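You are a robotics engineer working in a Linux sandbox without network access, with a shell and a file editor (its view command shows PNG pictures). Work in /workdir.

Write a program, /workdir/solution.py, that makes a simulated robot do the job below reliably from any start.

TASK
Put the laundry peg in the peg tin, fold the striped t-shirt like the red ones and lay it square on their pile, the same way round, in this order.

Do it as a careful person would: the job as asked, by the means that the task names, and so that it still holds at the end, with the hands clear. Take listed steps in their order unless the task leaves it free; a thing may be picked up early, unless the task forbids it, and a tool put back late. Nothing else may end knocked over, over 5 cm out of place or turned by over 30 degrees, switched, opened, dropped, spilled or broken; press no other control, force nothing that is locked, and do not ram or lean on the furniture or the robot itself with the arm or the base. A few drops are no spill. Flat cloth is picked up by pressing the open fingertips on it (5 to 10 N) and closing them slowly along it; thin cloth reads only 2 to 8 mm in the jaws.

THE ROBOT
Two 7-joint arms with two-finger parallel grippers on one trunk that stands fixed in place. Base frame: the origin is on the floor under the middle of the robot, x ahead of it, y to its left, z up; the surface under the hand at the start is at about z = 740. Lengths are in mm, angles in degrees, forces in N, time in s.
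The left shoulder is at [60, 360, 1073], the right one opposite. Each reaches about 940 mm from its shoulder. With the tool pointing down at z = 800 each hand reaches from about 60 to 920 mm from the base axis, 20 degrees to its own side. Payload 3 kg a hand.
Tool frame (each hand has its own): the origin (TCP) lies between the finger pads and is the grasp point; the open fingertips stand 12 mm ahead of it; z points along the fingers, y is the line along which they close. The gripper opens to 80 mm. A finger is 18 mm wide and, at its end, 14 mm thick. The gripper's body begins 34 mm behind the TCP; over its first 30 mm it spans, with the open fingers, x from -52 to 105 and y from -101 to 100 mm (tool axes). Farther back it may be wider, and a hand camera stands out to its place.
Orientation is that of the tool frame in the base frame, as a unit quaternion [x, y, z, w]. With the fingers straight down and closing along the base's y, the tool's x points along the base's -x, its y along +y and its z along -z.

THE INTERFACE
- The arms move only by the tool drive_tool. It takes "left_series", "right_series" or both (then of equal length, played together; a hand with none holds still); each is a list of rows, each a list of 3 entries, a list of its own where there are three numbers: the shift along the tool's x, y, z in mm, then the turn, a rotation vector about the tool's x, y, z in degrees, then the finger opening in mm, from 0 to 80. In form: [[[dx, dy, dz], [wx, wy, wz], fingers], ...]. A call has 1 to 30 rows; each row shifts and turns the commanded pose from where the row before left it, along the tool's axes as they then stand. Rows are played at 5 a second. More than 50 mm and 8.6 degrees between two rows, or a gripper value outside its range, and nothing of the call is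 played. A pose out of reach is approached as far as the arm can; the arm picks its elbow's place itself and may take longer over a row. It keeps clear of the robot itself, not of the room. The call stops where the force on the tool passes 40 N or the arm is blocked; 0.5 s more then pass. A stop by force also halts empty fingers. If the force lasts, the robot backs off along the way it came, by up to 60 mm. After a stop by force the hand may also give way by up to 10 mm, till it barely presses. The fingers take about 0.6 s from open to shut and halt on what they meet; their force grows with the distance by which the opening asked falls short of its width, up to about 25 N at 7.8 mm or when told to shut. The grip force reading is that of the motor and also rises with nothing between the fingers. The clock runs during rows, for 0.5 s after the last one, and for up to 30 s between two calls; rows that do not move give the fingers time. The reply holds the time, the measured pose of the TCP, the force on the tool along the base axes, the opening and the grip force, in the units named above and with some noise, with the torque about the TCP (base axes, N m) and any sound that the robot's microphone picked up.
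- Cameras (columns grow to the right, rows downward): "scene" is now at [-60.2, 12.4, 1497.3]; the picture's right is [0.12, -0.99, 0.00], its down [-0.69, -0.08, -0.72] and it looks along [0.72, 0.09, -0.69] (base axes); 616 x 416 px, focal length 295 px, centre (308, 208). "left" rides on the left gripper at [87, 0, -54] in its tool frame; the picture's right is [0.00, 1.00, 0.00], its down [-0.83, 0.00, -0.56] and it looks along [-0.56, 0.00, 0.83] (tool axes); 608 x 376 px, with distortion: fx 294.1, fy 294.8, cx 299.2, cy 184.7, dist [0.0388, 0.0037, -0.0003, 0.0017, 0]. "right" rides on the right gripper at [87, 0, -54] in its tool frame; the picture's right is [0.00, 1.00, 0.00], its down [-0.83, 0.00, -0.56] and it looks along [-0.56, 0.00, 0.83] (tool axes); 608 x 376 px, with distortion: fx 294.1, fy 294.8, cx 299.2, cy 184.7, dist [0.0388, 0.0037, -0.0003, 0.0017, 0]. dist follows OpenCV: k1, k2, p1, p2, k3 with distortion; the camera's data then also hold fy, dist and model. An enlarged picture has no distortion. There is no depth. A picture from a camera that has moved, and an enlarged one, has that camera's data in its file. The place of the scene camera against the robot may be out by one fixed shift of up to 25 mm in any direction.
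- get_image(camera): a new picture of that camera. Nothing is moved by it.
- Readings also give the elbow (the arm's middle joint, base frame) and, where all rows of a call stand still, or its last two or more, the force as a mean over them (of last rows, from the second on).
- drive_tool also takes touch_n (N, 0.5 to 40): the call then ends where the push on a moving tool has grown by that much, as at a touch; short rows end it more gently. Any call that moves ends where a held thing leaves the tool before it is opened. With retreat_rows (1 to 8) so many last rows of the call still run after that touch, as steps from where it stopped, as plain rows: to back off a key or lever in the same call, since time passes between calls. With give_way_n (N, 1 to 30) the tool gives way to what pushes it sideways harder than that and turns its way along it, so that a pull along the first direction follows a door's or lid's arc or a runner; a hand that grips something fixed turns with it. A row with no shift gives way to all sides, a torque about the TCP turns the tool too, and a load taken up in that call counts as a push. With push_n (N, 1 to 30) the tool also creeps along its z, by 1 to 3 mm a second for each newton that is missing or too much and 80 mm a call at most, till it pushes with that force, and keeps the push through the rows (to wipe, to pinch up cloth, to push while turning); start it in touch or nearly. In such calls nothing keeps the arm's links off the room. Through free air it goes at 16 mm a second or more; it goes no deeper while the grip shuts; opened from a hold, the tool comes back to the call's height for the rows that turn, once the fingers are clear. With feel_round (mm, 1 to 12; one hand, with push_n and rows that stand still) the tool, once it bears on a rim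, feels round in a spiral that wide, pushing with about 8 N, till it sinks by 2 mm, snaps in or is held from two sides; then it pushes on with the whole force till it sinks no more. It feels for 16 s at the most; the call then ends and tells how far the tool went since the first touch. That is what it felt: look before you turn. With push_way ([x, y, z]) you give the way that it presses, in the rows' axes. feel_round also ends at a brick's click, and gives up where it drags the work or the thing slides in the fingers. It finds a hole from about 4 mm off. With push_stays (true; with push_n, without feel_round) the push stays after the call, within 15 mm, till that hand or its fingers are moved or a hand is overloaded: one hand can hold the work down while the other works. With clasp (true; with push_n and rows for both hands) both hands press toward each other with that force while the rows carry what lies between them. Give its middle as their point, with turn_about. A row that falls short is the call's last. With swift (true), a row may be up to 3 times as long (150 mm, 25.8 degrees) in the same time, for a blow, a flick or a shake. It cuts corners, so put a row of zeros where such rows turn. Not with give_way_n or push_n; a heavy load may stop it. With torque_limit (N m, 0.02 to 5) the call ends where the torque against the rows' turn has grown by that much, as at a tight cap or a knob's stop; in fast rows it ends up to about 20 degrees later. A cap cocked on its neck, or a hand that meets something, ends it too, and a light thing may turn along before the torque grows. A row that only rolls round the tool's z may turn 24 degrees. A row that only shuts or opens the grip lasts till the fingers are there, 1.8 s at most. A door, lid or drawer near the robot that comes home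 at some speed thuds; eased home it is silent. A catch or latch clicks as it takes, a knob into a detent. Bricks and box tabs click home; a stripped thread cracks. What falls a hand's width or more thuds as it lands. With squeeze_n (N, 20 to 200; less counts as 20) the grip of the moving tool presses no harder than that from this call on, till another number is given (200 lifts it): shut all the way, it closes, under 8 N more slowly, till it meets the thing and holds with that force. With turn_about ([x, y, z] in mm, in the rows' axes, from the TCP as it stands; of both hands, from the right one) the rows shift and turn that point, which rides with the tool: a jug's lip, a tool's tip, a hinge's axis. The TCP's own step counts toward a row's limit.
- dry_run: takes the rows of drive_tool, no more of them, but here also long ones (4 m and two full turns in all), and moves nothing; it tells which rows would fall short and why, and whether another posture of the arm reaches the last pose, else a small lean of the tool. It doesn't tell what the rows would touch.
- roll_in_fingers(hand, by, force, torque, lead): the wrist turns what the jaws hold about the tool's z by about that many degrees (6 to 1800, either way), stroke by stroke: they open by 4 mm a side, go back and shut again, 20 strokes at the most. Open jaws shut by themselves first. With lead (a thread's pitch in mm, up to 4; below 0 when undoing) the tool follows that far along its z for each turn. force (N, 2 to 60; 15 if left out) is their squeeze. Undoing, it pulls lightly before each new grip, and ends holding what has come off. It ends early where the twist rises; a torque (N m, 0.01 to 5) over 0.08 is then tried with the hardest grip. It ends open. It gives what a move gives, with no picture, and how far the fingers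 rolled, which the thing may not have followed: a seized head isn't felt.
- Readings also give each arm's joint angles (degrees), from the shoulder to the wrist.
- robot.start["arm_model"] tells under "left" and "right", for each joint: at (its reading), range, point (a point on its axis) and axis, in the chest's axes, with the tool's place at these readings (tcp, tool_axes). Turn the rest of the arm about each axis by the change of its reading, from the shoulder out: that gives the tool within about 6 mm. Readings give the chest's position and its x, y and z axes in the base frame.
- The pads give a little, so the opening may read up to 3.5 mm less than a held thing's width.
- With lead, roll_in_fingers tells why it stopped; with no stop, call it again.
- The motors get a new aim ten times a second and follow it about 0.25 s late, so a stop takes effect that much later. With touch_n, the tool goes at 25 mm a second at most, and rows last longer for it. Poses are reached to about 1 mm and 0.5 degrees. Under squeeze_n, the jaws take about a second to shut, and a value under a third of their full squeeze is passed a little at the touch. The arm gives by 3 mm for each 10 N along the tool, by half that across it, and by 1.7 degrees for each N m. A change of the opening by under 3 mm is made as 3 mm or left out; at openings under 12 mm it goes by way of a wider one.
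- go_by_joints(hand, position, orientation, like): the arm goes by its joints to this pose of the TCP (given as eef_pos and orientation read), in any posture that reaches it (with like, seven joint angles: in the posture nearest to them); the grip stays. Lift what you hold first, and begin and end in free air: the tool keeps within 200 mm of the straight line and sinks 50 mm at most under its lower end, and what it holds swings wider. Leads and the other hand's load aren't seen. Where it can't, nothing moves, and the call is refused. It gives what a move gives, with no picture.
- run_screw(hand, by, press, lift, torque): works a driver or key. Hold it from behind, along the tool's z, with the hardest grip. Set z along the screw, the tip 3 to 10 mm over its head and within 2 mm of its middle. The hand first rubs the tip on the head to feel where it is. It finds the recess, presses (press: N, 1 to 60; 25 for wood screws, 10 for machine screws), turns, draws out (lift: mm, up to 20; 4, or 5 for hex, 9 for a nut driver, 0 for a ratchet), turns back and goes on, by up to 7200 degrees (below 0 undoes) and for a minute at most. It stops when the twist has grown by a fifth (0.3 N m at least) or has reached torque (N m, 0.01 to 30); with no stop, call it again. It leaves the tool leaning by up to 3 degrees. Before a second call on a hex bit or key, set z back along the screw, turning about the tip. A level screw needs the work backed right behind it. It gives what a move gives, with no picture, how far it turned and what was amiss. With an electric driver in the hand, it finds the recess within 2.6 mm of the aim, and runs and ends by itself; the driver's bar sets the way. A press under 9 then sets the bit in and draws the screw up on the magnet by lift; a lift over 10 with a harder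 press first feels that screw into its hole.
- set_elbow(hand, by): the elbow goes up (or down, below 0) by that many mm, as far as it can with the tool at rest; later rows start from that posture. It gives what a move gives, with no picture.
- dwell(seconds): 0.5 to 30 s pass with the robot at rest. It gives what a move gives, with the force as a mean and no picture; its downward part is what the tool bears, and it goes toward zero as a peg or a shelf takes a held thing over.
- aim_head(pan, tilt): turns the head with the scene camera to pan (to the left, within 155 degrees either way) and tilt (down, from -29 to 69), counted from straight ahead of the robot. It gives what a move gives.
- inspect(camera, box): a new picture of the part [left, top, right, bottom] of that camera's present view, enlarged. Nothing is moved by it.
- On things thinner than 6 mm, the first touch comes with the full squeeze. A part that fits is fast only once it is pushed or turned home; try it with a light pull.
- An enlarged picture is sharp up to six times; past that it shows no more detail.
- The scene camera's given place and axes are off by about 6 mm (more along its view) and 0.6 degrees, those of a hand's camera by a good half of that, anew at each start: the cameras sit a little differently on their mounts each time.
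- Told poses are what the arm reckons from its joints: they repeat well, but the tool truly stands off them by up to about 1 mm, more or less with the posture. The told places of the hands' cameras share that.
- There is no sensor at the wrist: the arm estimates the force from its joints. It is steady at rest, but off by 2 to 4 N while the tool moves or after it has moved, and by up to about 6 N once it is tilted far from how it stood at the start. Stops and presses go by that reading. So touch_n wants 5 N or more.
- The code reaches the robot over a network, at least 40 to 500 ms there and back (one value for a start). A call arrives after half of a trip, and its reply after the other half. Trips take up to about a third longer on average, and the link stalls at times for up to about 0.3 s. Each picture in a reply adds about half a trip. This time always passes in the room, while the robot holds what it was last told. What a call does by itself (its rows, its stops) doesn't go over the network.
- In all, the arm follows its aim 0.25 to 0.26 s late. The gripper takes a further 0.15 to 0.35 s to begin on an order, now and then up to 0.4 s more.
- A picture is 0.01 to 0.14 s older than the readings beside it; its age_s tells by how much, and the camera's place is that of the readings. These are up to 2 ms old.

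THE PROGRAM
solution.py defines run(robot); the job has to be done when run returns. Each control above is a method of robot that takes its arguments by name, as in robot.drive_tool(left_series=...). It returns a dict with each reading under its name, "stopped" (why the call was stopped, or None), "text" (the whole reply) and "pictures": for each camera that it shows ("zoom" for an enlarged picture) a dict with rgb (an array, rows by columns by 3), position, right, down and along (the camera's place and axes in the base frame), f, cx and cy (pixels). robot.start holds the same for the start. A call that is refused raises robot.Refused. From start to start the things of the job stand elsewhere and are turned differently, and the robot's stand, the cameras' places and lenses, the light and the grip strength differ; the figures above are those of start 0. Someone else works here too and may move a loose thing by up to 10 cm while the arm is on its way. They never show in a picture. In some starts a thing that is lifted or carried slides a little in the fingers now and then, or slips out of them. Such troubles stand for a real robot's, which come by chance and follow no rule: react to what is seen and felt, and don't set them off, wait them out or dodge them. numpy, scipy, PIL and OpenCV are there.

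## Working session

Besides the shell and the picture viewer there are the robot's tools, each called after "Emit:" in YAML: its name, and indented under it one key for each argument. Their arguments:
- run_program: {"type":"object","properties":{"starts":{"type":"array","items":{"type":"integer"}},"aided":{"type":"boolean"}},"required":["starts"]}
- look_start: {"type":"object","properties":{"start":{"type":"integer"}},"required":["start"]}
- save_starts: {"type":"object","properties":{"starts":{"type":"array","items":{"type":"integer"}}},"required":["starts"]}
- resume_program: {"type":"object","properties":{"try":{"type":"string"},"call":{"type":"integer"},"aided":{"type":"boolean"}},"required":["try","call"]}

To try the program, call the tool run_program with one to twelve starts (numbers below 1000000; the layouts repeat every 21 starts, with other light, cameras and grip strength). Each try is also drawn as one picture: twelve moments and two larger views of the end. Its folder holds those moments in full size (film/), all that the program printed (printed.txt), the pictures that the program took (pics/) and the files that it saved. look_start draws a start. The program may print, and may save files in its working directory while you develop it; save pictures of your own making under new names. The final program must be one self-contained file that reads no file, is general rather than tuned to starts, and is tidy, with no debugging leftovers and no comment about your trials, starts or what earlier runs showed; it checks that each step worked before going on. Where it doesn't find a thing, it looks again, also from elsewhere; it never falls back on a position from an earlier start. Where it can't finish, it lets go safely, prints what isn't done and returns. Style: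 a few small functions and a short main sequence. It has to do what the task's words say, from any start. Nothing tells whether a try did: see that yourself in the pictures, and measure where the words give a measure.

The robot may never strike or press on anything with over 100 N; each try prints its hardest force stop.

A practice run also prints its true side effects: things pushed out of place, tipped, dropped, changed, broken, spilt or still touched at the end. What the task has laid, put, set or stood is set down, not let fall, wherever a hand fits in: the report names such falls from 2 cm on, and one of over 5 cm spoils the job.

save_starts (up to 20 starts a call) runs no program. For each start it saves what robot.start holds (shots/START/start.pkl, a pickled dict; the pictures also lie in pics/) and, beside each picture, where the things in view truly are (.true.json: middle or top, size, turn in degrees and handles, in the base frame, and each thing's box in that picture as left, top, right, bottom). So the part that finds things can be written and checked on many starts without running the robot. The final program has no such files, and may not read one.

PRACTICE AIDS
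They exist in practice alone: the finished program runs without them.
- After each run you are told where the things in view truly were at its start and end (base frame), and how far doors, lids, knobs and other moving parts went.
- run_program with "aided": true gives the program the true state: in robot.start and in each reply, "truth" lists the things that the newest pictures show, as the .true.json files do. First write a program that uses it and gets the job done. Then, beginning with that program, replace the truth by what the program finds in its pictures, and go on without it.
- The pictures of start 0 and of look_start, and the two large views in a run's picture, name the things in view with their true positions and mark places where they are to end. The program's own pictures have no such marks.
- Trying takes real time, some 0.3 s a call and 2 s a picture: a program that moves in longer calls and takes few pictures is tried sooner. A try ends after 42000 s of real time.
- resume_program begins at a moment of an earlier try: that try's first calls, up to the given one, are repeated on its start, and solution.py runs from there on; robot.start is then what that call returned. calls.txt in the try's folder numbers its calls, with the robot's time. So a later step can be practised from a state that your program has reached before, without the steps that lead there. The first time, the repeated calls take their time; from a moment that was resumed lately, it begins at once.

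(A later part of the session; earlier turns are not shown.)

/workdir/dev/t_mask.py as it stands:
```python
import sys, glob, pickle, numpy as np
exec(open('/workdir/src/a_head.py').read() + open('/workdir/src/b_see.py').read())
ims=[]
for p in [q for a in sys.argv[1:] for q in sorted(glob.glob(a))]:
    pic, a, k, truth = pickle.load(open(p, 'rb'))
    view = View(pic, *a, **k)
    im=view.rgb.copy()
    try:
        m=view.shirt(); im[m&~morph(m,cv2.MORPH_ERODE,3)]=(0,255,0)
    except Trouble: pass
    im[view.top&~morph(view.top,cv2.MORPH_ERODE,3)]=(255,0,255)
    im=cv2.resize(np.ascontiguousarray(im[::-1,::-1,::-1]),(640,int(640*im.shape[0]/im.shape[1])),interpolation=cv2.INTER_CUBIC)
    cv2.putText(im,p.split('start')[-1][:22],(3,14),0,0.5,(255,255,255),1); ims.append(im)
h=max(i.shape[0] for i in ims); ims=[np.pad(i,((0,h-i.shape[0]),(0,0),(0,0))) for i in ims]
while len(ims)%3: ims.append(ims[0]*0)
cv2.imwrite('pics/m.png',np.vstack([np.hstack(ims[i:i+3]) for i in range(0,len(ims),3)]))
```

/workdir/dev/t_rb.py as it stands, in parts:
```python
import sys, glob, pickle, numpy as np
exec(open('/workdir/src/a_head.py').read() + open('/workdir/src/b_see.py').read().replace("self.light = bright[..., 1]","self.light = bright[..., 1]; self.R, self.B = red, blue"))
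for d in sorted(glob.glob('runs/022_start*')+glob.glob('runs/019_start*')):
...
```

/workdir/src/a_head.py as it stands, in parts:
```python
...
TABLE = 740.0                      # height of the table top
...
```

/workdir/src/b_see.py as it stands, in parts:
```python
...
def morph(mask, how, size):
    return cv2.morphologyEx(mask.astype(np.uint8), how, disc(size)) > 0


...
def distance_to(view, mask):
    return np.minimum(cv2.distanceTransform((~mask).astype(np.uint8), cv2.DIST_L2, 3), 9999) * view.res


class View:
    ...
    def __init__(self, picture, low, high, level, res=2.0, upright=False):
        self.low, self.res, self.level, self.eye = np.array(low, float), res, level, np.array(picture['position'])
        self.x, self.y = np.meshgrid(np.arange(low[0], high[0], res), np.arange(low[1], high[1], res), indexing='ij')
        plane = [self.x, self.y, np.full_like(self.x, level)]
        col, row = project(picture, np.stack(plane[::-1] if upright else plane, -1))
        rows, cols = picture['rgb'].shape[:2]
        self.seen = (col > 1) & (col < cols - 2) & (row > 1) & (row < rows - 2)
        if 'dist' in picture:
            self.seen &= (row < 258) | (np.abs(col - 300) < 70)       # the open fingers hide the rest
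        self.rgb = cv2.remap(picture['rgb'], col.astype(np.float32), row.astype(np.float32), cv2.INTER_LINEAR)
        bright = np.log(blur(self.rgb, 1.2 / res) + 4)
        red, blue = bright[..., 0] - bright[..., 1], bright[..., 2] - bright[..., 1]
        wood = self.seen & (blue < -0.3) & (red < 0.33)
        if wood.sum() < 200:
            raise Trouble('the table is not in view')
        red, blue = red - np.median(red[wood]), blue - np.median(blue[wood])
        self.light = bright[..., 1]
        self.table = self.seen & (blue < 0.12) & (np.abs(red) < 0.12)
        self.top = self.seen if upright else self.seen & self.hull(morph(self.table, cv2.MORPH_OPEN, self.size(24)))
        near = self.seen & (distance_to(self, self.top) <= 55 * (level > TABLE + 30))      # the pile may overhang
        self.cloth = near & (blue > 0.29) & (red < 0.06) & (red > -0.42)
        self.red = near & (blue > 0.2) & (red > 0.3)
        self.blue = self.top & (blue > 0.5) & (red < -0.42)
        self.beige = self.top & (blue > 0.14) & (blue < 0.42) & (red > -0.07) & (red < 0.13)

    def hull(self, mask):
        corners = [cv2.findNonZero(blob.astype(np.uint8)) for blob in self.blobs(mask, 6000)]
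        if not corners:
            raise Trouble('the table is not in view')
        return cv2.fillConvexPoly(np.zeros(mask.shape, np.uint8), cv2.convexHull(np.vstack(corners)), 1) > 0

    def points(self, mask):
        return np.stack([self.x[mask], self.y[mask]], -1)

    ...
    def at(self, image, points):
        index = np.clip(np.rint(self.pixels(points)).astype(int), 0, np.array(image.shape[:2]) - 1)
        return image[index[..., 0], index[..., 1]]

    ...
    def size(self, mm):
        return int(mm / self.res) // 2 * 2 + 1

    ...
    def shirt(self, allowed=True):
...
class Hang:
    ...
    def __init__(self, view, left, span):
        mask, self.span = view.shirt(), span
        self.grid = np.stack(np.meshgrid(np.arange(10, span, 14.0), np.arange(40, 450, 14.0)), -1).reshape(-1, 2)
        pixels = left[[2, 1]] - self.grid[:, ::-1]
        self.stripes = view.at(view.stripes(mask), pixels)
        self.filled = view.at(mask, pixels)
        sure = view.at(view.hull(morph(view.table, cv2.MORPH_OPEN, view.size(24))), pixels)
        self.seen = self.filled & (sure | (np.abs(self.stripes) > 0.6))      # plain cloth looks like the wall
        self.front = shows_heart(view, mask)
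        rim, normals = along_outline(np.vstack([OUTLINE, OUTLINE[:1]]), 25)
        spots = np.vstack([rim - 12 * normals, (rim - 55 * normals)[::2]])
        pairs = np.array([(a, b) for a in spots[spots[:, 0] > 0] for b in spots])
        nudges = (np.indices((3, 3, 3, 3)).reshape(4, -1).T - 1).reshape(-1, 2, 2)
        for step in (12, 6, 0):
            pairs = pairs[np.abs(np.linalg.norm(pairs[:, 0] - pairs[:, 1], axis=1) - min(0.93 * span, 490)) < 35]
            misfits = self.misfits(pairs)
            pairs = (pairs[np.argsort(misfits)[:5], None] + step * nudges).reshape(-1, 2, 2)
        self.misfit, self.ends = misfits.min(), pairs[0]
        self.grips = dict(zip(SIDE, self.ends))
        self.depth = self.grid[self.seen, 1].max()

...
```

```bash
cd /workdir; cp -r src src_022; python3 - <<'E'
import re
def sub(path, old, new, n=1):
    s=open(path).read(); assert s.count(old)>=1, (path, old); 
    if n==1: assert s.count(old)==1, (path, old, s.count(old))
    open(path,'w').write(s.replace(old,new))
b='src/b_see.py'
sub(b,"""        self.top = self.seen if upright else self.seen & self.hull(morph(self.table, cv2.MORPH_OPEN, self.size(24)))
        near = self.seen & (distance_to(self, self.top) <= 55 * (level > TABLE + 30))      # the pile may overhang
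        self.cloth = near & (blue > 0.29) & (red < 0.06) & (red > -0.42)
        self.red = near & (blue > 0.2) & (red > 0.3)
""","""        self.red = self.seen & (blue > 0.2) & (red > 0.3)
        self.top = self.seen & (upright or self.hull(morph(self.table | self.red, cv2.MORPH_OPEN, self.size(24))))
        near = self.seen & (distance_to(self, self.top) < 70)          # cloth may hide the table's edge
        self.cloth = near & (blue > 0.29) & (red < -0.045) & (red > -0.42)
""")
E
cat > dev/t_cmp.py <<'E'
import sys, glob, pickle, numpy as np
O={};N={}
exec(open('src_022/a_head.py').read() + open('src_022/b_see.py').read(),O)
exec(open('src/a_head.py').read() + open('src/b_see.py').read(),N)
n=0
for p in sorted(glob.glob(sys.argv[1])):
    pic,a,k,t=pickle.load(open(p,'rb')); r=[]
    for G in (O,N):
        try: v=G['View'](pic,*a,**k)
        except G['Trouble']: r.append(None); continue
        try: m=v.shirt()
        except G['Trouble']: m=v.top&False
        r.append((v,m,G['find_peg'](v) if 'peg' in p else None))
    if None in r: print(p,r); continue
    (v0,m0,p0),(v1,m1,p1)=r; n+=1
    ar=v0.res**2
    gain=N['morph'](m1&~m0,N['cv2'].MORPH_OPEN,3).sum()*ar; loss=N['morph'](m0&~m1,N['cv2'].MORPH_OPEN,3).sum()*ar
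    pd=(p0 is None)!=(p1 is None) or (p0 is not None and np.linalg.norm(p0.centre-p1.centre)>2)
    if gain>2500 or loss>400 or pd: print(p[5:],'top+',int((v1.top&~v0.top).sum()*ar),'gain',int(gain),'loss',int(loss),pd and (p0,p1))
print(n)
E
python3 dev/t_cmp.py 'runs/022_start*/v*.pkl'
```

```text
022_start26/v04_pick_peg.pkl top+ 8892 gain 5596 loss 0 False
022_start26/v07_pick_peg.pkl top+ 10204 gain 2932 loss 0 False
022_start26/v10_pick_peg.pkl top+ 0 gain 12840 loss 0 False
022_start26/v16_find_pile.pkl top+ 9560 gain 0 loss 6132 False
022_start26/v19_find_pile.pkl top+ 10492 gain 0 loss 6224 False
022_start26/v20_find_pile.pkl top+ 0 gain 0 loss 2288 False
022_start26/v22_take_far_corner.pkl top+ 0 gain 4664 loss 0 False
022_start26/v23_hang_taut.pkl top+ 0 gain 0 loss 3156 False
022_start26/v24_regrip.pkl top+ 0 gain 23744 loss 0 False
022_start26/v25_hang_taut.pkl top+ 0 gain 0 loss 1606 False
022_start26/v26_fold_sides.pkl top+ 0 gain 5220 loss 0 False
022_start26/v27_pinch_corner.pkl top+ 0 gain 4788 loss 0 False
022_start26/v28_take_far_corner.pkl top+ 0 gain 3748 loss 0 False
022_start26/v29_hang_taut.pkl top+ 0 gain 0 loss 4481 False
022_start26/v30_regrip.pkl top+ 0 gain 23852 loss 0 False
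022_start26/v31_hang_taut.pkl top+ 0 gain 0 loss 1637 False
022_start26/v33_hang_taut.pkl top+ 0 gain 0 loss 1100 False
022_start26/v35_hang_taut.pkl top+ 0 gain 0 loss 2262 False
022_start26/v39_take_far_corner.pkl top+ 0 gain 5008 loss 0 False
022_start26/v40_hang_taut.pkl top+ 0 gain 0 loss 2725 False
022_start26/v41_regrip.pkl top+ 0 gain 23148 loss 0 False
022_start26/v42_hang_taut.pkl top+ 0 gain 0 loss 1950 False
022_start26/v43_fold_sides.pkl top+ 0 gain 4868 loss 0 False
022_start29/v04_pick_peg.pkl top+ 3348 gain 9624 loss 0 False
022_start29/v05_pick_peg.pkl top+ 0 gain 3827 loss 0 False
022_start29/v07_pick_peg.pkl top+ 0 gain 6920 loss 0 False
022_start29/v08_pick_peg.pkl top+ 0 gain 6437 loss 0 False
022_start29/v10_pick_peg.pkl top+ 0 gain 9664 loss 0 False
022_start29/v16_find_pile.pkl top+ 0 gain 0 loss 7808 False
022_start29/v18_find_pile.pkl top+ 0 gain 0 loss 7784 False
022_start29/v22_take_far_corner.pkl top+ 0 gain 5112 loss 0 False
022_start29/v23_hang_taut.pkl top+ 0 gain 0 loss 2081 False
022_start29/v24_take_far_corner.pkl top+ 0 gain 5304 loss 0 False
022_start29/v25_hang_taut.pkl top+ 0 gain 0 loss 1068 False
022_start29/v26_regrip.pkl top+ 0 gain 22456 loss 0 False
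022_start29/v27_hang_taut.pkl top+ 0 gain 0 loss 431 False
022_start29/v30_hang_taut.pkl top+ 0 gain 0 loss 862 False
022_start29/v31_regrip.pkl top+ 0 gain 23360 loss 0 False
022_start29/v32_hang_taut.pkl top+ 0 gain 0 loss 668 False
022_start29/v33_regrip.pkl top+ 0 gain 20964 loss 0 False
022_start29/v34_hang_taut.pkl top+ 0 gain 0 loss 1650 False
022_start29/v35_regrip.pkl top+ 0 gain 22124 loss 0 False
022_start42/v01_.pkl top+ 0 gain 46525 loss 36368 False
022_start42/v03_put_peg_in_tin.pkl top+ 0 gain 46606 loss 36287 False
022_start42/v04_pick_peg.pkl top+ 8052 gain 5880 loss 0 False
022_start42/v08_peg_in_tin.pkl top+ 0 gain 4873 loss 2297 False
022_start42/v10_find_pile.pkl top+ 0 gain 0 loss 8008 False
022_start42/v12_find_pile.pkl top+ 0 gain 0 loss 7880 False
022_start42/v15_take_far_corner.pkl top+ 0 gain 3772 loss 0 False
022_start42/v17_regrip.pkl top+ 0 gain 21708 loss 0 False
022_start42/v22_regrip.pkl top+ 0 gain 22592 loss 0 False
022_start42/v25_take_far_corner.pkl top+ 0 gain 10812 loss 0 False
022_start42/v28_regrip.pkl top+ 0 gain 22936 loss 0 False
022_start43/v05_pick_peg.pkl top+ 4567 gain 5753 loss 0 False
022_start43/v08_pick_peg.pkl top+ 0 gain 13385 loss 0 False
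022_start43/v10_pick_peg.pkl top+ 0 gain 8600 loss 0 False
022_start43/v22_take_far_corner.pkl top+ 0 gain 11596 loss 0 False
022_start43/v24_hang_taut.pkl top+ 0 gain 0 loss 1200 False
022_start43/v25_regrip.pkl top+ 0 gain 20444 loss 0 False
022_start43/v26_hang_taut.pkl top+ 0 gain 0 loss 768 False
022_start43/v27_regrip.pkl top+ 0 gain 22552 loss 0 False
022_start43/v28_take_far_corner.pkl top+ 0 gain 2936 loss 0 False
022_start43/v29_hang_taut.pkl top+ 0 gain 0 loss 1418 False
022_start43/v30_regrip.pkl top+ 0 gain 22856 loss 0 False
022_start43/v31_hang_taut.pkl top+ 0 gain 0 loss 518 False
022_start44/v07_pick_peg.pkl top+ 0 gain 11252 loss 0 False
022_start44/v08_pick_peg.pkl top+ 0 gain 2826 loss 0 False
022_start44/v19_take_far_corner.pkl top+ 0 gain 12388 loss 0 False
022_start44/v20_hang_taut.pkl top+ 0 gain 0 loss 856 False
022_start44/v21_regrip.pkl top+ 0 gain 22984 loss 0 False
022_start44/v22_hang_taut.pkl top+ 0 gain 0 loss 418 False
022_start44/v26_hang_taut.pkl top+ 0 gain 0 loss 881 False
022_start44/v31_find_pile.pkl top+ 0 gain 676 loss 7908 False
022_start44/v33_lies_square.pkl top+ 0 gain 0 loss 5096 False
022_start44/v39_take_far_corner.pkl top+ 0 gain 5232 loss 0 False
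022_start45/v01_.pkl top+ 0 gain 46306 loss 33068 False
022_start45/v03_put_peg_in_tin.pkl top+ 0 gain 46456 loss 33106 False
022_start45/v04_pick_peg.pkl top+ 0 gain 11572 loss 0 False
022_start45/v05_pick_peg.pkl top+ 0 gain 2650 loss 0 False
022_start45/v08_peg_in_tin.pkl top+ 0 gain 6783 loss 0 False
022_start45/v17_take_far_corner.pkl top+ 0 gain 3604 loss 0 False
022_start45/v19_hang_taut.pkl top+ 0 gain 0 loss 3081 False
022_start45/v20_regrip.pkl top+ 0 gain 22428 loss 0 False
022_start45/v21_hang_taut.pkl top+ 0 gain 0 loss 2762 False
022_start45/v23_hang_taut.pkl top+ 0 gain 0 loss 2612 False
022_start45/v30_lies_square.pkl top+ 0 gain 0 loss 6512 False
022_start45/v31_covers_pile.pkl top+ 0 gain 0 loss 7332 False
022_start45/v32_pinch_corner.pkl top+ 0 gain 15360 loss 0 False
022_start46/v01_.pkl top+ 0 gain 48900 loss 34975 False
022_start46/v03_put_peg_in_tin.pkl top+ 0 gain 48893 loss 34993 False
022_start46/v05_pick_peg.pkl top+ 0 gain 4137 loss 0 False
022_start46/v06_put_peg_in_tin.pkl top+ 0 gain 48875 loss 35012 False
022_start46/v07_pick_peg.pkl top+ 12736 gain 5460 loss 0 False
022_start46/v08_pick_peg.pkl top+ 0 gain 6045 loss 0 False
022_start46/v09_bring_peg_to_tin.pkl top+ 0 gain 3280 loss 2614 False
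022_start46/v11_peg_in_tin.pkl top+ 0 gain 0 loss 4162 False
022_start46/v18_take_far_corner.pkl top+ 0 gain 15152 loss 0 False
022_start46/v19_hang_taut.pkl top+ 0 gain 0 loss 812 False
022_start46/v20_regrip.pkl top+ 0 gain 20580 loss 0 False
022_start46/v21_hang_taut.pkl top+ 0 gain 0 loss 1081 False
022_start46/v22_fold_sides.pkl top+ 67456 gain 47212 loss 0 False
022_start46/v23_hang_taut.pkl top+ 0 gain 0 loss 650 False
022_start46/v24_fold_sides.pkl top+ 57844 gain 39780 loss 0 False
022_start46/v25_hang_taut.pkl top+ 0 gain 0 loss 556 False
022_start46/v26_fold_sides.pkl top+ 25816 gain 13936 loss 0 False
022_start46/v27_hang_taut.pkl top+ 0 gain 0 loss 518 False
022_start46/v28_fold_sides.pkl top+ 50100 gain 32676 loss 0 False
022_start46/v29_hang_taut.pkl top+ 0 gain 0 loss 556 False
022_start46/v30_fold_sides.pkl top+ 44552 gain 28208 loss 0 False
022_start46/v31_hang_taut.pkl top+ 0 gain 0 loss 512 False
022_start46/v35_take_far_corner.pkl top+ 0 gain 2660 loss 0 False
022_start46/v36_hang_taut.pkl top+ 0 gain 0 loss 1087 False
022_start46/v37_regrip.pkl top+ 0 gain 22524 loss 0 False
022_start46/v38_hang_taut.pkl top+ 0 gain 0 loss 1100 False
022_start46/v39_regrip.pkl top+ 0 gain 7436 loss 0 False
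022_start46/v40_hang_taut.pkl top+ 0 gain 0 loss 2056 False
022_start46/v41_take_far_corner.pkl top+ 0 gain 5660 loss 0 False
022_start46/v42_hang_taut.pkl top+ 0 gain 0 loss 2131 False
022_start49/v01_.pkl top+ 0 gain 48662 loss 34681 False
022_start49/v03_put_peg_in_tin.pkl top+ 0 gain 48875 loss 34687 False
022_start49/v04_pick_peg.pkl top+ 10680 gain 8352 loss 0 False
022_start49/v05_pick_peg.pkl top+ 16767 gain 7560 loss 0 False
022_start49/v06_put_peg_in_tin.pkl top+ 0 gain 48731 loss 34618 False
022_start49/v07_pick_peg.pkl top+ 0 gain 9080 loss 0 False
022_start49/v18_take_far_corner.pkl top+ 0 gain 3716 loss 0 False
022_start49/v19_hang_taut.pkl top+ 0 gain 0 loss 637 False
022_start49/v20_take_far_corner.pkl top+ 0 gain 5188 loss 0 False
022_start49/v21_hang_taut.pkl top+ 0 gain 0 loss 418 False
022_start49/v22_take_far_corner.pkl top+ 0 gain 3680 loss 0 False
022_start49/v23_hang_taut.pkl top+ 0 gain 0 loss 818 False
022_start49/v24_regrip.pkl top+ 0 gain 22192 loss 0 False
022_start49/v25_hang_taut.pkl top+ 0 gain 0 loss 1006 False
022_start49/v31_take_far_corner.pkl top+ 0 gain 13292 loss 0 False
022_start49/v32_hang_taut.pkl top+ 0 gain 0 loss 1706 False
022_start49/v33_regrip.pkl top+ 0 gain 22232 loss 0 False
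022_start49/v34_hang_taut.pkl top+ 0 gain 0 loss 1143 False
022_start49/v36_hang_taut.pkl top+ 0 gain 0 loss 1012 False
022_start51/v07_pick_peg.pkl top+ 0 gain 5680 loss 0 False
022_start51/v11_peg_in_tin.pkl top+ 0 gain 0 loss 2445 False
022_start51/v19_take_far_corner.pkl top+ 0 gain 4116 loss 0 False
022_start51/v20_hang_taut.pkl top+ 0 gain 0 loss 668 False
022_start51/v21_regrip.pkl top+ 0 gain 22928 loss 0 False
022_start51/v22_take_far_corner.pkl top+ 0 gain 3720 loss 0 False
022_start51/v23_hang_taut.pkl top+ 0 gain 0 loss 962 False
022_start51/v24_take_far_corner.pkl top+ 0 gain 2660 loss 0 False
022_start51/v25_hang_taut.pkl top+ 0 gain 0 loss 687 False
022_start51/v27_hang_taut.pkl top+ 0 gain 0 loss 687 False
022_start51/v28_regrip.pkl top+ 0 gain 23148 loss 0 False
022_start51/v29_hang_taut.pkl top+ 0 gain 0 loss 768 False
022_start51/v30_take_far_corner.pkl top+ 0 gain 29636 loss 0 False
022_start51/v31_hang_taut.pkl top+ 0 gain 0 loss 1262 False
022_start51/v32_regrip.pkl top+ 0 gain 16984 loss 0 False
022_start51/v33_hang_taut.pkl top+ 0 gain 0 loss 725 False
022_start51/v34_take_far_corner.pkl top+ 0 gain 11120 loss 0 False
022_start51/v35_hang_taut.pkl top+ 0 gain 0 loss 487 False
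022_start51/v36_regrip.pkl top+ 0 gain 22328 loss 0 False
022_start55/v01_.pkl top+ 0 gain 46831 loss 35112 False
022_start55/v03_put_peg_in_tin.pkl top+ 0 gain 46968 loss 35143 False
022_start55/v06_put_peg_in_tin.pkl top+ 0 gain 46450 loss 35168 False
022_start55/v07_pick_peg.pkl top+ 3748 gain 3844 loss 0 False
022_start55/v08_pick_peg.pkl top+ 0 gain 5046 loss 0 False
022_start55/v13_find_pile.pkl top+ 0 gain 0 loss 8412 False
022_start55/v16_find_pile.pkl top+ 120 gain 0 loss 8508 False
022_start55/v19_take_far_corner.pkl top+ 0 gain 12652 loss 0 False
022_start55/v20_hang_taut.pkl top+ 0 gain 0 loss 881 False
022_start55/v21_regrip.pkl top+ 0 gain 20540 loss 0 False
022_start55/v22_hang_taut.pkl top+ 0 gain 0 loss 1487 False
022_start55/v23_regrip.pkl top+ 0 gain 20944 loss 0 False
022_start55/v24_hang_taut.pkl top+ 0 gain 0 loss 862 False
022_start55/v28_hang_taut.pkl top+ 0 gain 0 loss 500 False
022_start57/v01_.pkl top+ 0 gain 46500 loss 35943 False
022_start57/v03_put_peg_in_tin.pkl top+ 0 gain 46600 loss 35950 False
022_start57/v04_pick_peg.pkl top+ 10932 gain 11044 loss 0 False
022_start57/v06_put_peg_in_tin.pkl top+ 0 gain 47050 loss 35956 False
022_start57/v07_pick_peg.pkl top+ 0 gain 7868 loss 0 False
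022_start57/v11_peg_in_tin.pkl top+ 0 gain 0 loss 1667 False
022_start57/v22_take_far_corner.pkl top+ 0 gain 10748 loss 0 False
022_start57/v23_hang_taut.pkl top+ 0 gain 0 loss 575 False
022_start57/v24_regrip.pkl top+ 0 gain 21400 loss 0 False
022_start57/v25_hang_taut.pkl top+ 0 gain 0 loss 618 False
022_start57/v26_regrip.pkl top+ 0 gain 19912 loss 0 False
022_start57/v27_hang_taut.pkl top+ 0 gain 0 loss 1681 False
022_start57/v28_regrip.pkl top+ 0 gain 22552 loss 0 False
022_start57/v29_hang_taut.pkl top+ 0 gain 0 loss 856 False
022_start57/v31_hang_taut.pkl top+ 0 gain 0 loss 581 False
022_start59/v07_pick_peg.pkl top+ 0 gain 7636 loss 0 False
022_start59/v08_pick_peg.pkl top+ 0 gain 5096 loss 0 False
022_start59/v13_find_pile.pkl top+ 0 gain 4980 loss 10652 False
022_start59/v16_find_pile.pkl top+ 0 gain 4328 loss 10416 False
022_start59/v19_take_far_corner.pkl top+ 0 gain 4816 loss 0 False
022_start59/v20_hang_taut.pkl top+ 0 gain 0 loss 1056 False
022_start59/v21_regrip.pkl top+ 0 gain 21840 loss 0 False
022_start59/v24_hang_taut.pkl top+ 0 gain 0 loss 450 False
022_start59/v26_hang_taut.pkl top+ 0 gain 0 loss 600 False
022_start59/v33_lies_square.pkl top+ 0 gain 0 loss 8516 False
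022_start59/v34_covers_pile.pkl top+ 0 gain 0 loss 7356 False
442
```

```bash
cd /workdir; python3 dev/t_mask.py runs/022_start26/v{10,24,29}*.pkl runs/022_start51/v30*.pkl runs/022_start45/v{32,01}_*.pkl runs/022_start46/v{22,18}*.pkl runs/022_start59/v33*.pkl; python3 - <<'E'
import cv2
im=cv2.imread('/workdir/pics/m.png'); cv2.imwrite('/workdir/pics/m.png',cv2.resize(im,None,fx=0.7,fy=0.7,interpolation=cv2.INTER_AREA))
E
```

```text
(no output)
```

View /workdir/pics/m.png

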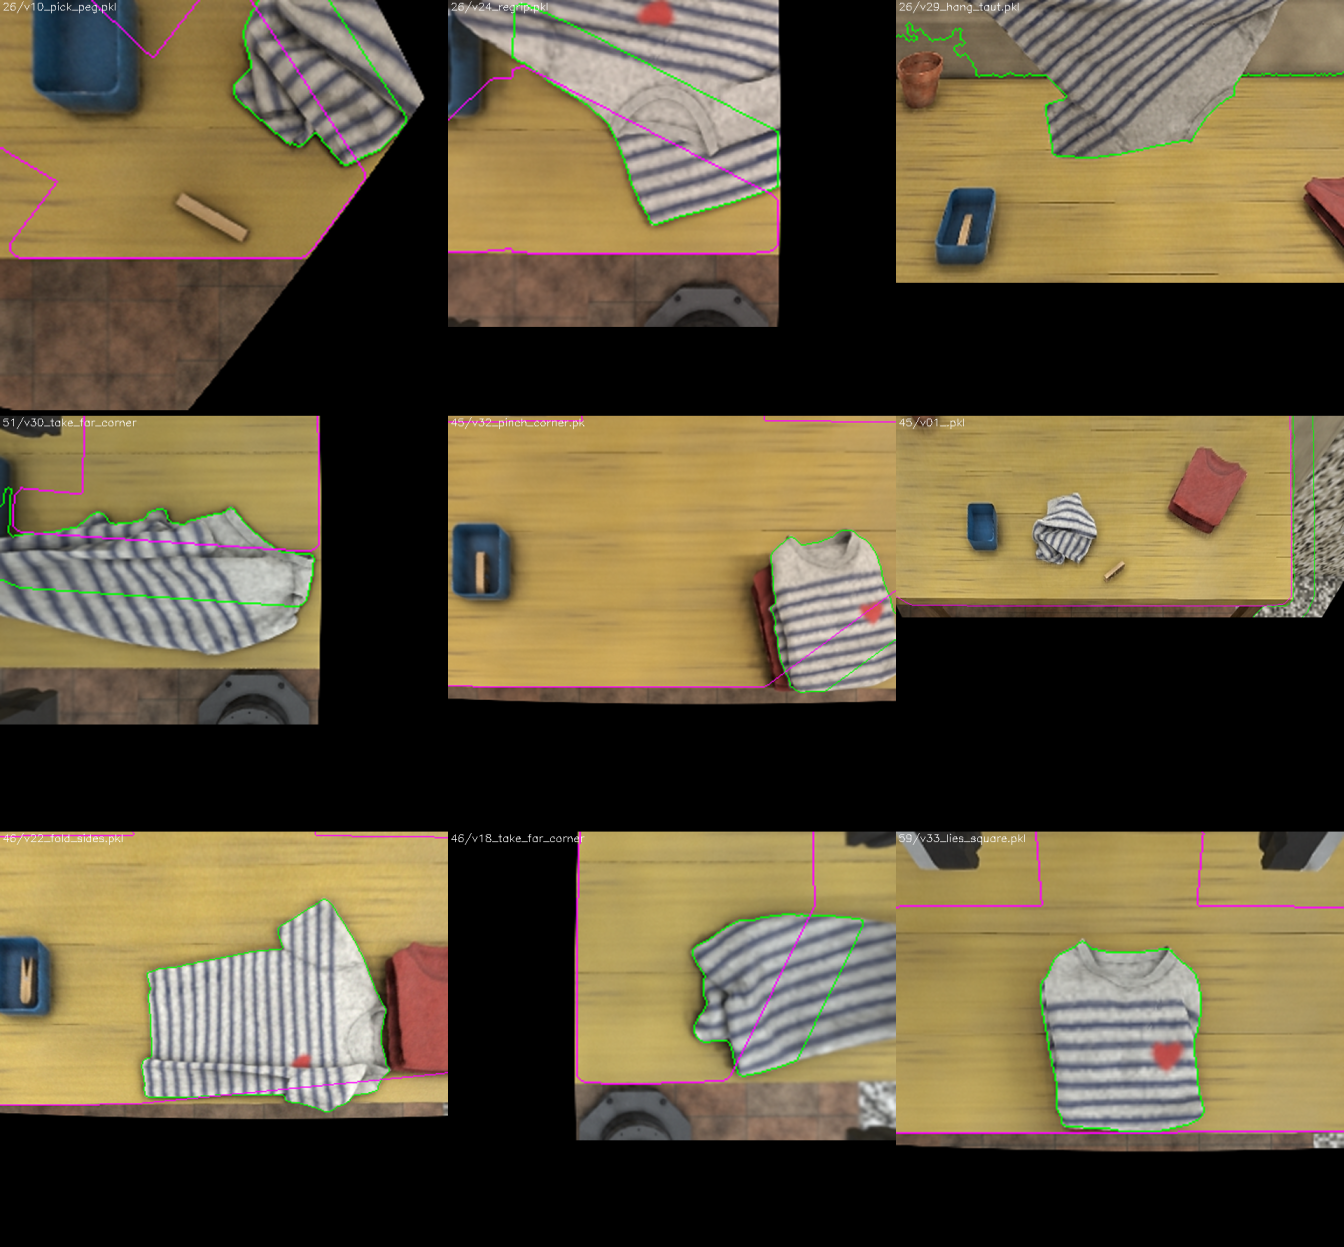

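```bash
cd /workdir; python3 - <<'E'
def sub(path, old, new, n=1):
    s=open(path).read(); assert s.count(old)==n, (path, old, s.count(old))
    open(path,'w').write(s.replace(old,new))
b='src/b_see.py'
sub(b,"""        self.top = self.seen & (upright or self.hull(morph(self.table | self.red, cv2.MORPH_OPEN, self.size(24))))
        near = self.seen & (distance_to(self, self.top) < 70)          # cloth may hide the table's edge
        self.cloth = near & (blue > 0.29) & (red < -0.045) & (red > -0.42)
""","""        self.top = self.seen & self.hull(morph(self.table | self.red, cv2.MORPH_OPEN, self.size(24)))
        x, y = self.points(self.top | morph(self.table, cv2.MORPH_OPEN, self.size(14))).T
        near = upright | ((self.x < x.max() + 60) & (self.y > y.min() - 60) & (self.y < y.max() + 60))
        self.cloth = self.seen & near & (blue > 0.29) & (red < -0.045) & (red > -0.42)
""")
sub(b,"""        sure = view.at(view.hull(morph(view.table, cv2.MORPH_OPEN, view.size(24))), pixels)
        self.seen = self.filled & (sure | (np.abs(self.stripes) > 0.6))      # plain cloth looks like the wall
""","""        self.seen = self.filled & (view.at(view.top, pixels) | (np.abs(self.stripes) > 0.6))      # the wall is plain too
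""")
E
python3 dev/t_mask.py runs/022_start26/v{10,24,29}*.pkl runs/022_start51/v30*.pkl runs/022_start45/v{32,01}_*.pkl runs/022_start46/v{22,18}*.pkl runs/022_start59/v38*.pkl; python3 - <<'E'
import cv2
im=cv2.imread('/workdir/pics/m.png'); cv2.imwrite('/workdir/pics/m.png',cv2.resize(im,None,fx=0.6,fy=0.6,interpolation=cv2.INTER_AREA))
E
python3 dev/t_hang2.py 'runs/022_start*' | cut -c1-175 | awk '{print}' | sed 's/| true.*| next/| next/; s/, /,/g'
```

```text
022_start26 v23 span 425 mis 0.39 [[241,310],[-109,207]] b None | old 0.41 [[241,310],[-109,207]] | next ('left',[203.0,228.0]) 0.4s
022_start26 v25 span 358 mis 0.24 [[150,385],[111,24]] F left | old 0.24 [[156,385],[117,24]] | next None 0.3s
022_start26 v29 span 519 mis 0.16 [[154,-6],[-200,292]] b None | old 0.17 [[154,-6],[-200,292]] | next ('left',[235.0,267.0]) 0.2s
022_start26 v31 span 386 mis 0.18 [[160,-6],[178,354]] F right | old 0.18 [[154,6],[160,378]] | next None 0.3s
022_start26 v33 span 349 mis 0.08 [[166,-6],[203,315]] b right | old 0.08 [[160,-6],[191,321]] | next None 0.3s
022_start26 v35 span 373 mis 0.14 [[136,6],[150,379]] F right | old 0.14 [[130,0],[148,378]] | next None 0.5s
022_start26 v40 span 466 mis 0.40 [[187,341],[-60,24]] F None | old 0.39 [[187,341],[-60,24]] | next ('right',[250.0,263.0]) 0.4s
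022_start26 v42 span 356 mis 0.23 [[150,355],[87,50]] b left | old 0.24 [[148,342],[87,44]] | next None 0.3s
022_start29 v23 span 364 mis 0.34 [[175,347],[-92,133]] b None | old 0.34 [[178,348],[-92,133]] | next None 0.5s
022_start29 v25 span 522 mis 0.30 [[191,333],[-142,-6]] b None | old 0.30 [[193,329],[-142,-6]] | next ('right',[271.0,261.0]) 0.2s
022_start29 v27 span 375 mis 0.22 [[205,365],[166,-6]] b left | old 0.22 [[227,352],[166,-6]] | next None 0.4s
022_start29 v30 span 506 mis 0.35 [[162,391],[-130,30]] b None | old 0.35 [[162,391],[-130,30]] | next ('right',[267.0,229.0]) 0.2s
022_start29 v32 span 351 mis 0.29 [[187,347],[-173,367]] b None | old 0.29 [[187,347],[-173,367]] | next ('left',[307.0,368.0]) 0.3s
022_start29 v34 span 517 mis 0.33 [[166,6],[-185,373]] b None | old 0.33 [[143,-6],[-188,337]] | next ('left',[245.0,253.0]) 0.2s
022_start42 v16 span 388 mis 0.13 [[165,131],[-155,343]] b None | old 0.13 [[165,131],[-155,349]] | next ('right',[194.0,274.0]) 0.5s
022_start42 v18 span 373 mis 0.12 [[154,-6],[156,355]] b right | old 0.12 [[148,0],[150,367]] | next None 0.3s
022_start42 v21 span 529 mis 0.28 [[149,6],[-167,343]] b None | old 0.29 [[149,6],[-167,343]] | next ('left',[265.0,234.0]) 0.2s
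022_start42 v23 span 396 mis 0.19 [[148,-6],[172,354]] F right | old 0.19 [[148,-6],[172,354]] | next None 0.3s
022_start42 v27 span 552 mis 0.33 [[154,12],[-234,342]] b None | old 0.32 [[160,12],[-234,342]] | next ('left',[216.0,262.0]) 0.1s
022_start42 v29 span 384 mis 0.25 [[106,-6],[166,366]] b right | old 0.25 [[111,-6],[172,360]] | next None 0.2s
022_start43 v24 span 513 mis 0.24 [[248,303],[-255,335]] b None | old 0.23 [[248,303],[-255,335]] | next ('right',[83.0,297.0]) 0.3s
022_start43 v26 span 558 mis 0.34 [[160,6],[-234,348]] b None | old 0.34 [[160,-6],[-228,348]] | next ('left',[225.0,264.0]) 0.2s
022_start43 v29 span 525 mis 0.33 [[149,-6],[-216,318]] b None | old 0.32 [[149,-6],[-216,318]] | next ('left',[230.0,276.0]) 0.2s
022_start43 v31 span 398 mis 0.35 [[166,-6],[149,396]] F right | old 0.35 [[166,-6],[149,396]] | next None 0.3s
022_start43 v33 span 369 mis 0.19 [[166,-6],[215,328]] b right | old 0.19 [[166,-6],[209,328]] | next None 0.4s
022_start43 v35 span 375 mis 0.22 [[166,6],[215,346]] F right | old 0.22 [[148,0],[193,359]] | next None 0.3s
022_start44 v20 span 386 mis 0.27 [[229,279],[-135,164]] F None | old 0.26 [[229,279],[-135,164]] | next ('left',[161.0,232.0]) 0.3s
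022_start44 v22 span 308 mis 0.26 [[187,365],[154,62]] b left | old 0.26 [[193,365],[160,68]] | next None 0.2s
022_start44 v24 span 314 mis 0.17 [[175,347],[148,25]] b left | old 0.18 [[175,347],[148,25]] | next None 0.2s
022_start44 v26 span 385 mis 0.21 [[199,365],[131,-6]] F left | old 0.21 [[199,365],[131,-6]] | next None 0.2s
022_start45 v19 span 520 mis 0.36 [[217,300],[-154,-6]] F None | old 0.36 [[217,300],[-154,-6]] | next ('right',[296.0,278.0]) 0.3s
022_start45 v21 span 404 mis 0.32 [[184,378],[155,-6]] b left | old 0.31 [[150,391],[149,-6]] | next None 0.6s
022_start45 v23 span 364 mis 0.13 [[205,353],[166,-6]] F left | old 0.13 [[205,353],[166,-6]] | next None 0.5s
022_start46 v19 span 387 mis 0.24 [[160,-6],[-158,226]] F None | old 0.24 [[166,-6],[-152,214]] | next ('left',[190.0,315.0]) 0.7s
022_start46 v21 span 394 mis 0.18 [[160,-6],[143,372]] b right | old 0.18 [[160,-6],[143,372]] | next None 0.3s
022_start46 v23 span 387 mis 0.18 [[148,0],[178,366]] F right | old 0.18 [[148,0],[178,366]] | next None 0.4s
022_start46 v25 span 368 mis 0.15 [[166,6],[215,328]] b right | old 0.15 [[154,-6],[205,329]] | next None 0.6s
022_start46 v27 span 371 mis 0.16 [[124,12],[150,391]] F right | old 0.16 [[125,6],[160,378]] | next None 0.5s
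022_start46 v29 span 374 mis 0.12 [[149,0],[172,366]] b right | old 0.12 [[149,0],[172,366]] | next None 0.3s
022_start46 v31 span 371 mis 0.23 [[106,6],[166,378]] F right | old 0.23 [[106,6],[166,378]] | next None 0.3s
022_start46 v36 span 480 mis 0.36 [[162,355],[-86,24]] b None | old 0.37 [[162,355],[-85,24]] | next ('right',[240.0,242.0]) 0.4s
022_start46 v38 span 387 mis 0.34 [[96,378],[-6,12]] b None | old 0.33 [[90,387],[-6,12]] | next ('right',[97.0,262.0]) 0.6s
022_start46 v40 span 470 mis 0.67 [[86,341],[-166,26]] b None | old 0.65 [[98,341],[-160,32]] | next ('right',[83.0,156.0]) 0.2s
022_start46 v42 span 470 mis 0.30 [[48,397],[-117,30]] b None | old 0.30 [[48,397],[-116,30]] | next ('left',[368.0,215.0]) 0.2s
022_start49 v19 span 369 mis 0.52 [[122,118],[-133,301]] b None | old 0.53 [[122,118],[-133,301]] | next None 0.3s
022_start49 v21 span 367 mis 0.53 [[165,292],[-104,145]] b None | old 0.53 [[165,292],[-104,145]] | next ('left',[331.0,189.0]) 0.3s
022_start49 v23 span 390 mis 0.25 [[154,-6],[-146,220]] F None | old 0.25 [[155,-6],[-146,221]] | next ('left',[200.0,298.0]) 0.3s
022_start49 v25 span 393 mis 0.20 [[155,-6],[143,366]] b right | old 0.20 [[149,-6],[138,361]] | next None 0.3s
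022_start49 v27 span 372 mis 0.17 [[148,0],[199,365]] F right | old 0.17 [[148,0],[199,365]] | next None 0.3s
022_start49 v32 span 503 mis 0.33 [[166,354],[-111,6]] b None | old 0.32 [[169,353],[-104,6]] | next ('right',[244.0,246.0]) 0.2s
022_start49 v34 span 402 mis 0.31 [[181,347],[87,0]] b left | old 0.29 [[181,347],[87,0]] | next None 0.3s
022_start49 v36 span 384 mis 0.22 [[221,352],[160,12]] F left | old 0.22 [[221,352],[160,12]] | next None 0.3s
022_start51 v20 span 440 mis 0.34 [[229,267],[-147,108]] F None | old 0.35 [[229,267],[-147,108]] | next ('right',[272.0,231.0]) 0.3s
022_start51 v23 span 512 mis 0.35 [[166,49],[-152,386]] b None | old 0.36 [[166,49],[-152,386]] | next None 0.2s
022_start51 v25 span 513 mis 0.32 [[166,49],[-152,386]] b None | old 0.32 [[166,49],[-152,386]] | next None 0.2s
022_start51 v27 span 504 mis 0.28 [[166,24],[-152,356]] b None | old 0.29 [[166,30],[-146,350]] | next ('left',[305.0,209.0]) 0.2s
022_start51 v29 span 425 mis 0.51 [[44,-6],[148,342]] b None | old 0.51 [[44,-6],[148,342]] | next ('left',[332.0,277.0]) 0.3s
022_start51 v31 span 478 mis 0.25 [[166,0],[54,427]] b None | old 0.25 [[166,0],[54,427]] | next ('left',[471.0,230.0]) 0.2s
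022_start51 v33 span 512 mis 0.51 [[142,25],[-191,367]] F None | old 0.51 [[142,49],[-191,373]] | next ('left',[223.0,246.0]) 0.2s
022_start51 v35 span 503 mis 0.34 [[166,18],[-170,380]] b None | old 0.35 [[166,18],[-170,380]] | next ('left',[291.0,225.0]) 0.2s
022_start55 v20 span 362 mis 0.21 [[158,224],[-200,276]] b None | old 0.21 [[158,224],[-200,276]] | next ('right',[-21.0,217.0]) 0.3s
022_start55 v22 span 456 mis 0.22 [[125,-6],[-200,293]] b None | old 0.22 [[142,-6],[-194,288]] | next ('left',[208.0,299.0]) 0.2s
022_start55 v24 span 385 mis 0.39 [[106,-6],[187,341]] F right | old 0.40 [[106,-6],[185,333]] | next None 0.3s
022_start55 v26 span 299 mis 0.14 [[166,74],[205,353]] b right | old 0.14 [[166,74],[205,353]] | next None 0.2s
022_start55 v28 span 379 mis 0.20 [[155,-6],[184,378]] F right | old 0.20 [[166,-6],[205,365]] | next None 0.3s
022_start57 v23 span 362 mis 0.39 [[166,378],[-91,177]] b None | old 0.39 [[162,391],[-91,195]] | next ('left',[269.0,254.0]) 0.3s
022_start57 v25 span 404 mis 0.24 [[67,423],[148,37]] b None | old 0.24 [[55,423],[142,31]] | next ('right',[12.0,254.0]) 0.3s
022_start57 v27 span 542 mis 0.36 [[221,352],[-160,8]] b None | old 0.37 [[253,346],[-160,24]] | next ('right',[315.0,262.0]) 0.2s
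022_start57 v29 span 396 mis 0.33 [[199,365],[149,24]] F left | old 0.33 [[205,365],[155,30]] | next None 0.3s
022_start57 v31 span 380 mis 0.14 [[184,378],[154,0]] b left | old 0.14 [[184,378],[154,0]] | next None 0.3s
022_start57 v33 span 385 mis 0.21 [[205,365],[155,24]] F left | old 0.21 [[205,365],[155,24]] | next None 0.3s
022_start59 v20 span 427 mis 0.38 [[253,322],[-152,196]] F None | old 0.38 [[253,322],[-146,202]] | next ('left',[195.0,268.0]) 0.5s
022_start59 v22 span 369 mis 0.21 [[205,359],[160,-6]] F left | old 0.21 [[205,359],[160,-6]] | next None 0.2s
022_start59 v24 span 395 mis 0.17 [[184,378],[166,-6]] b left | old 0.17 [[184,378],[166,-6]] | next None 0.3s
022_start59 v26 span 380 mis 0.17 [[205,365],[166,-6]] F left | old 0.17 [[205,365],[160,-6]] | next None 0.3s
```

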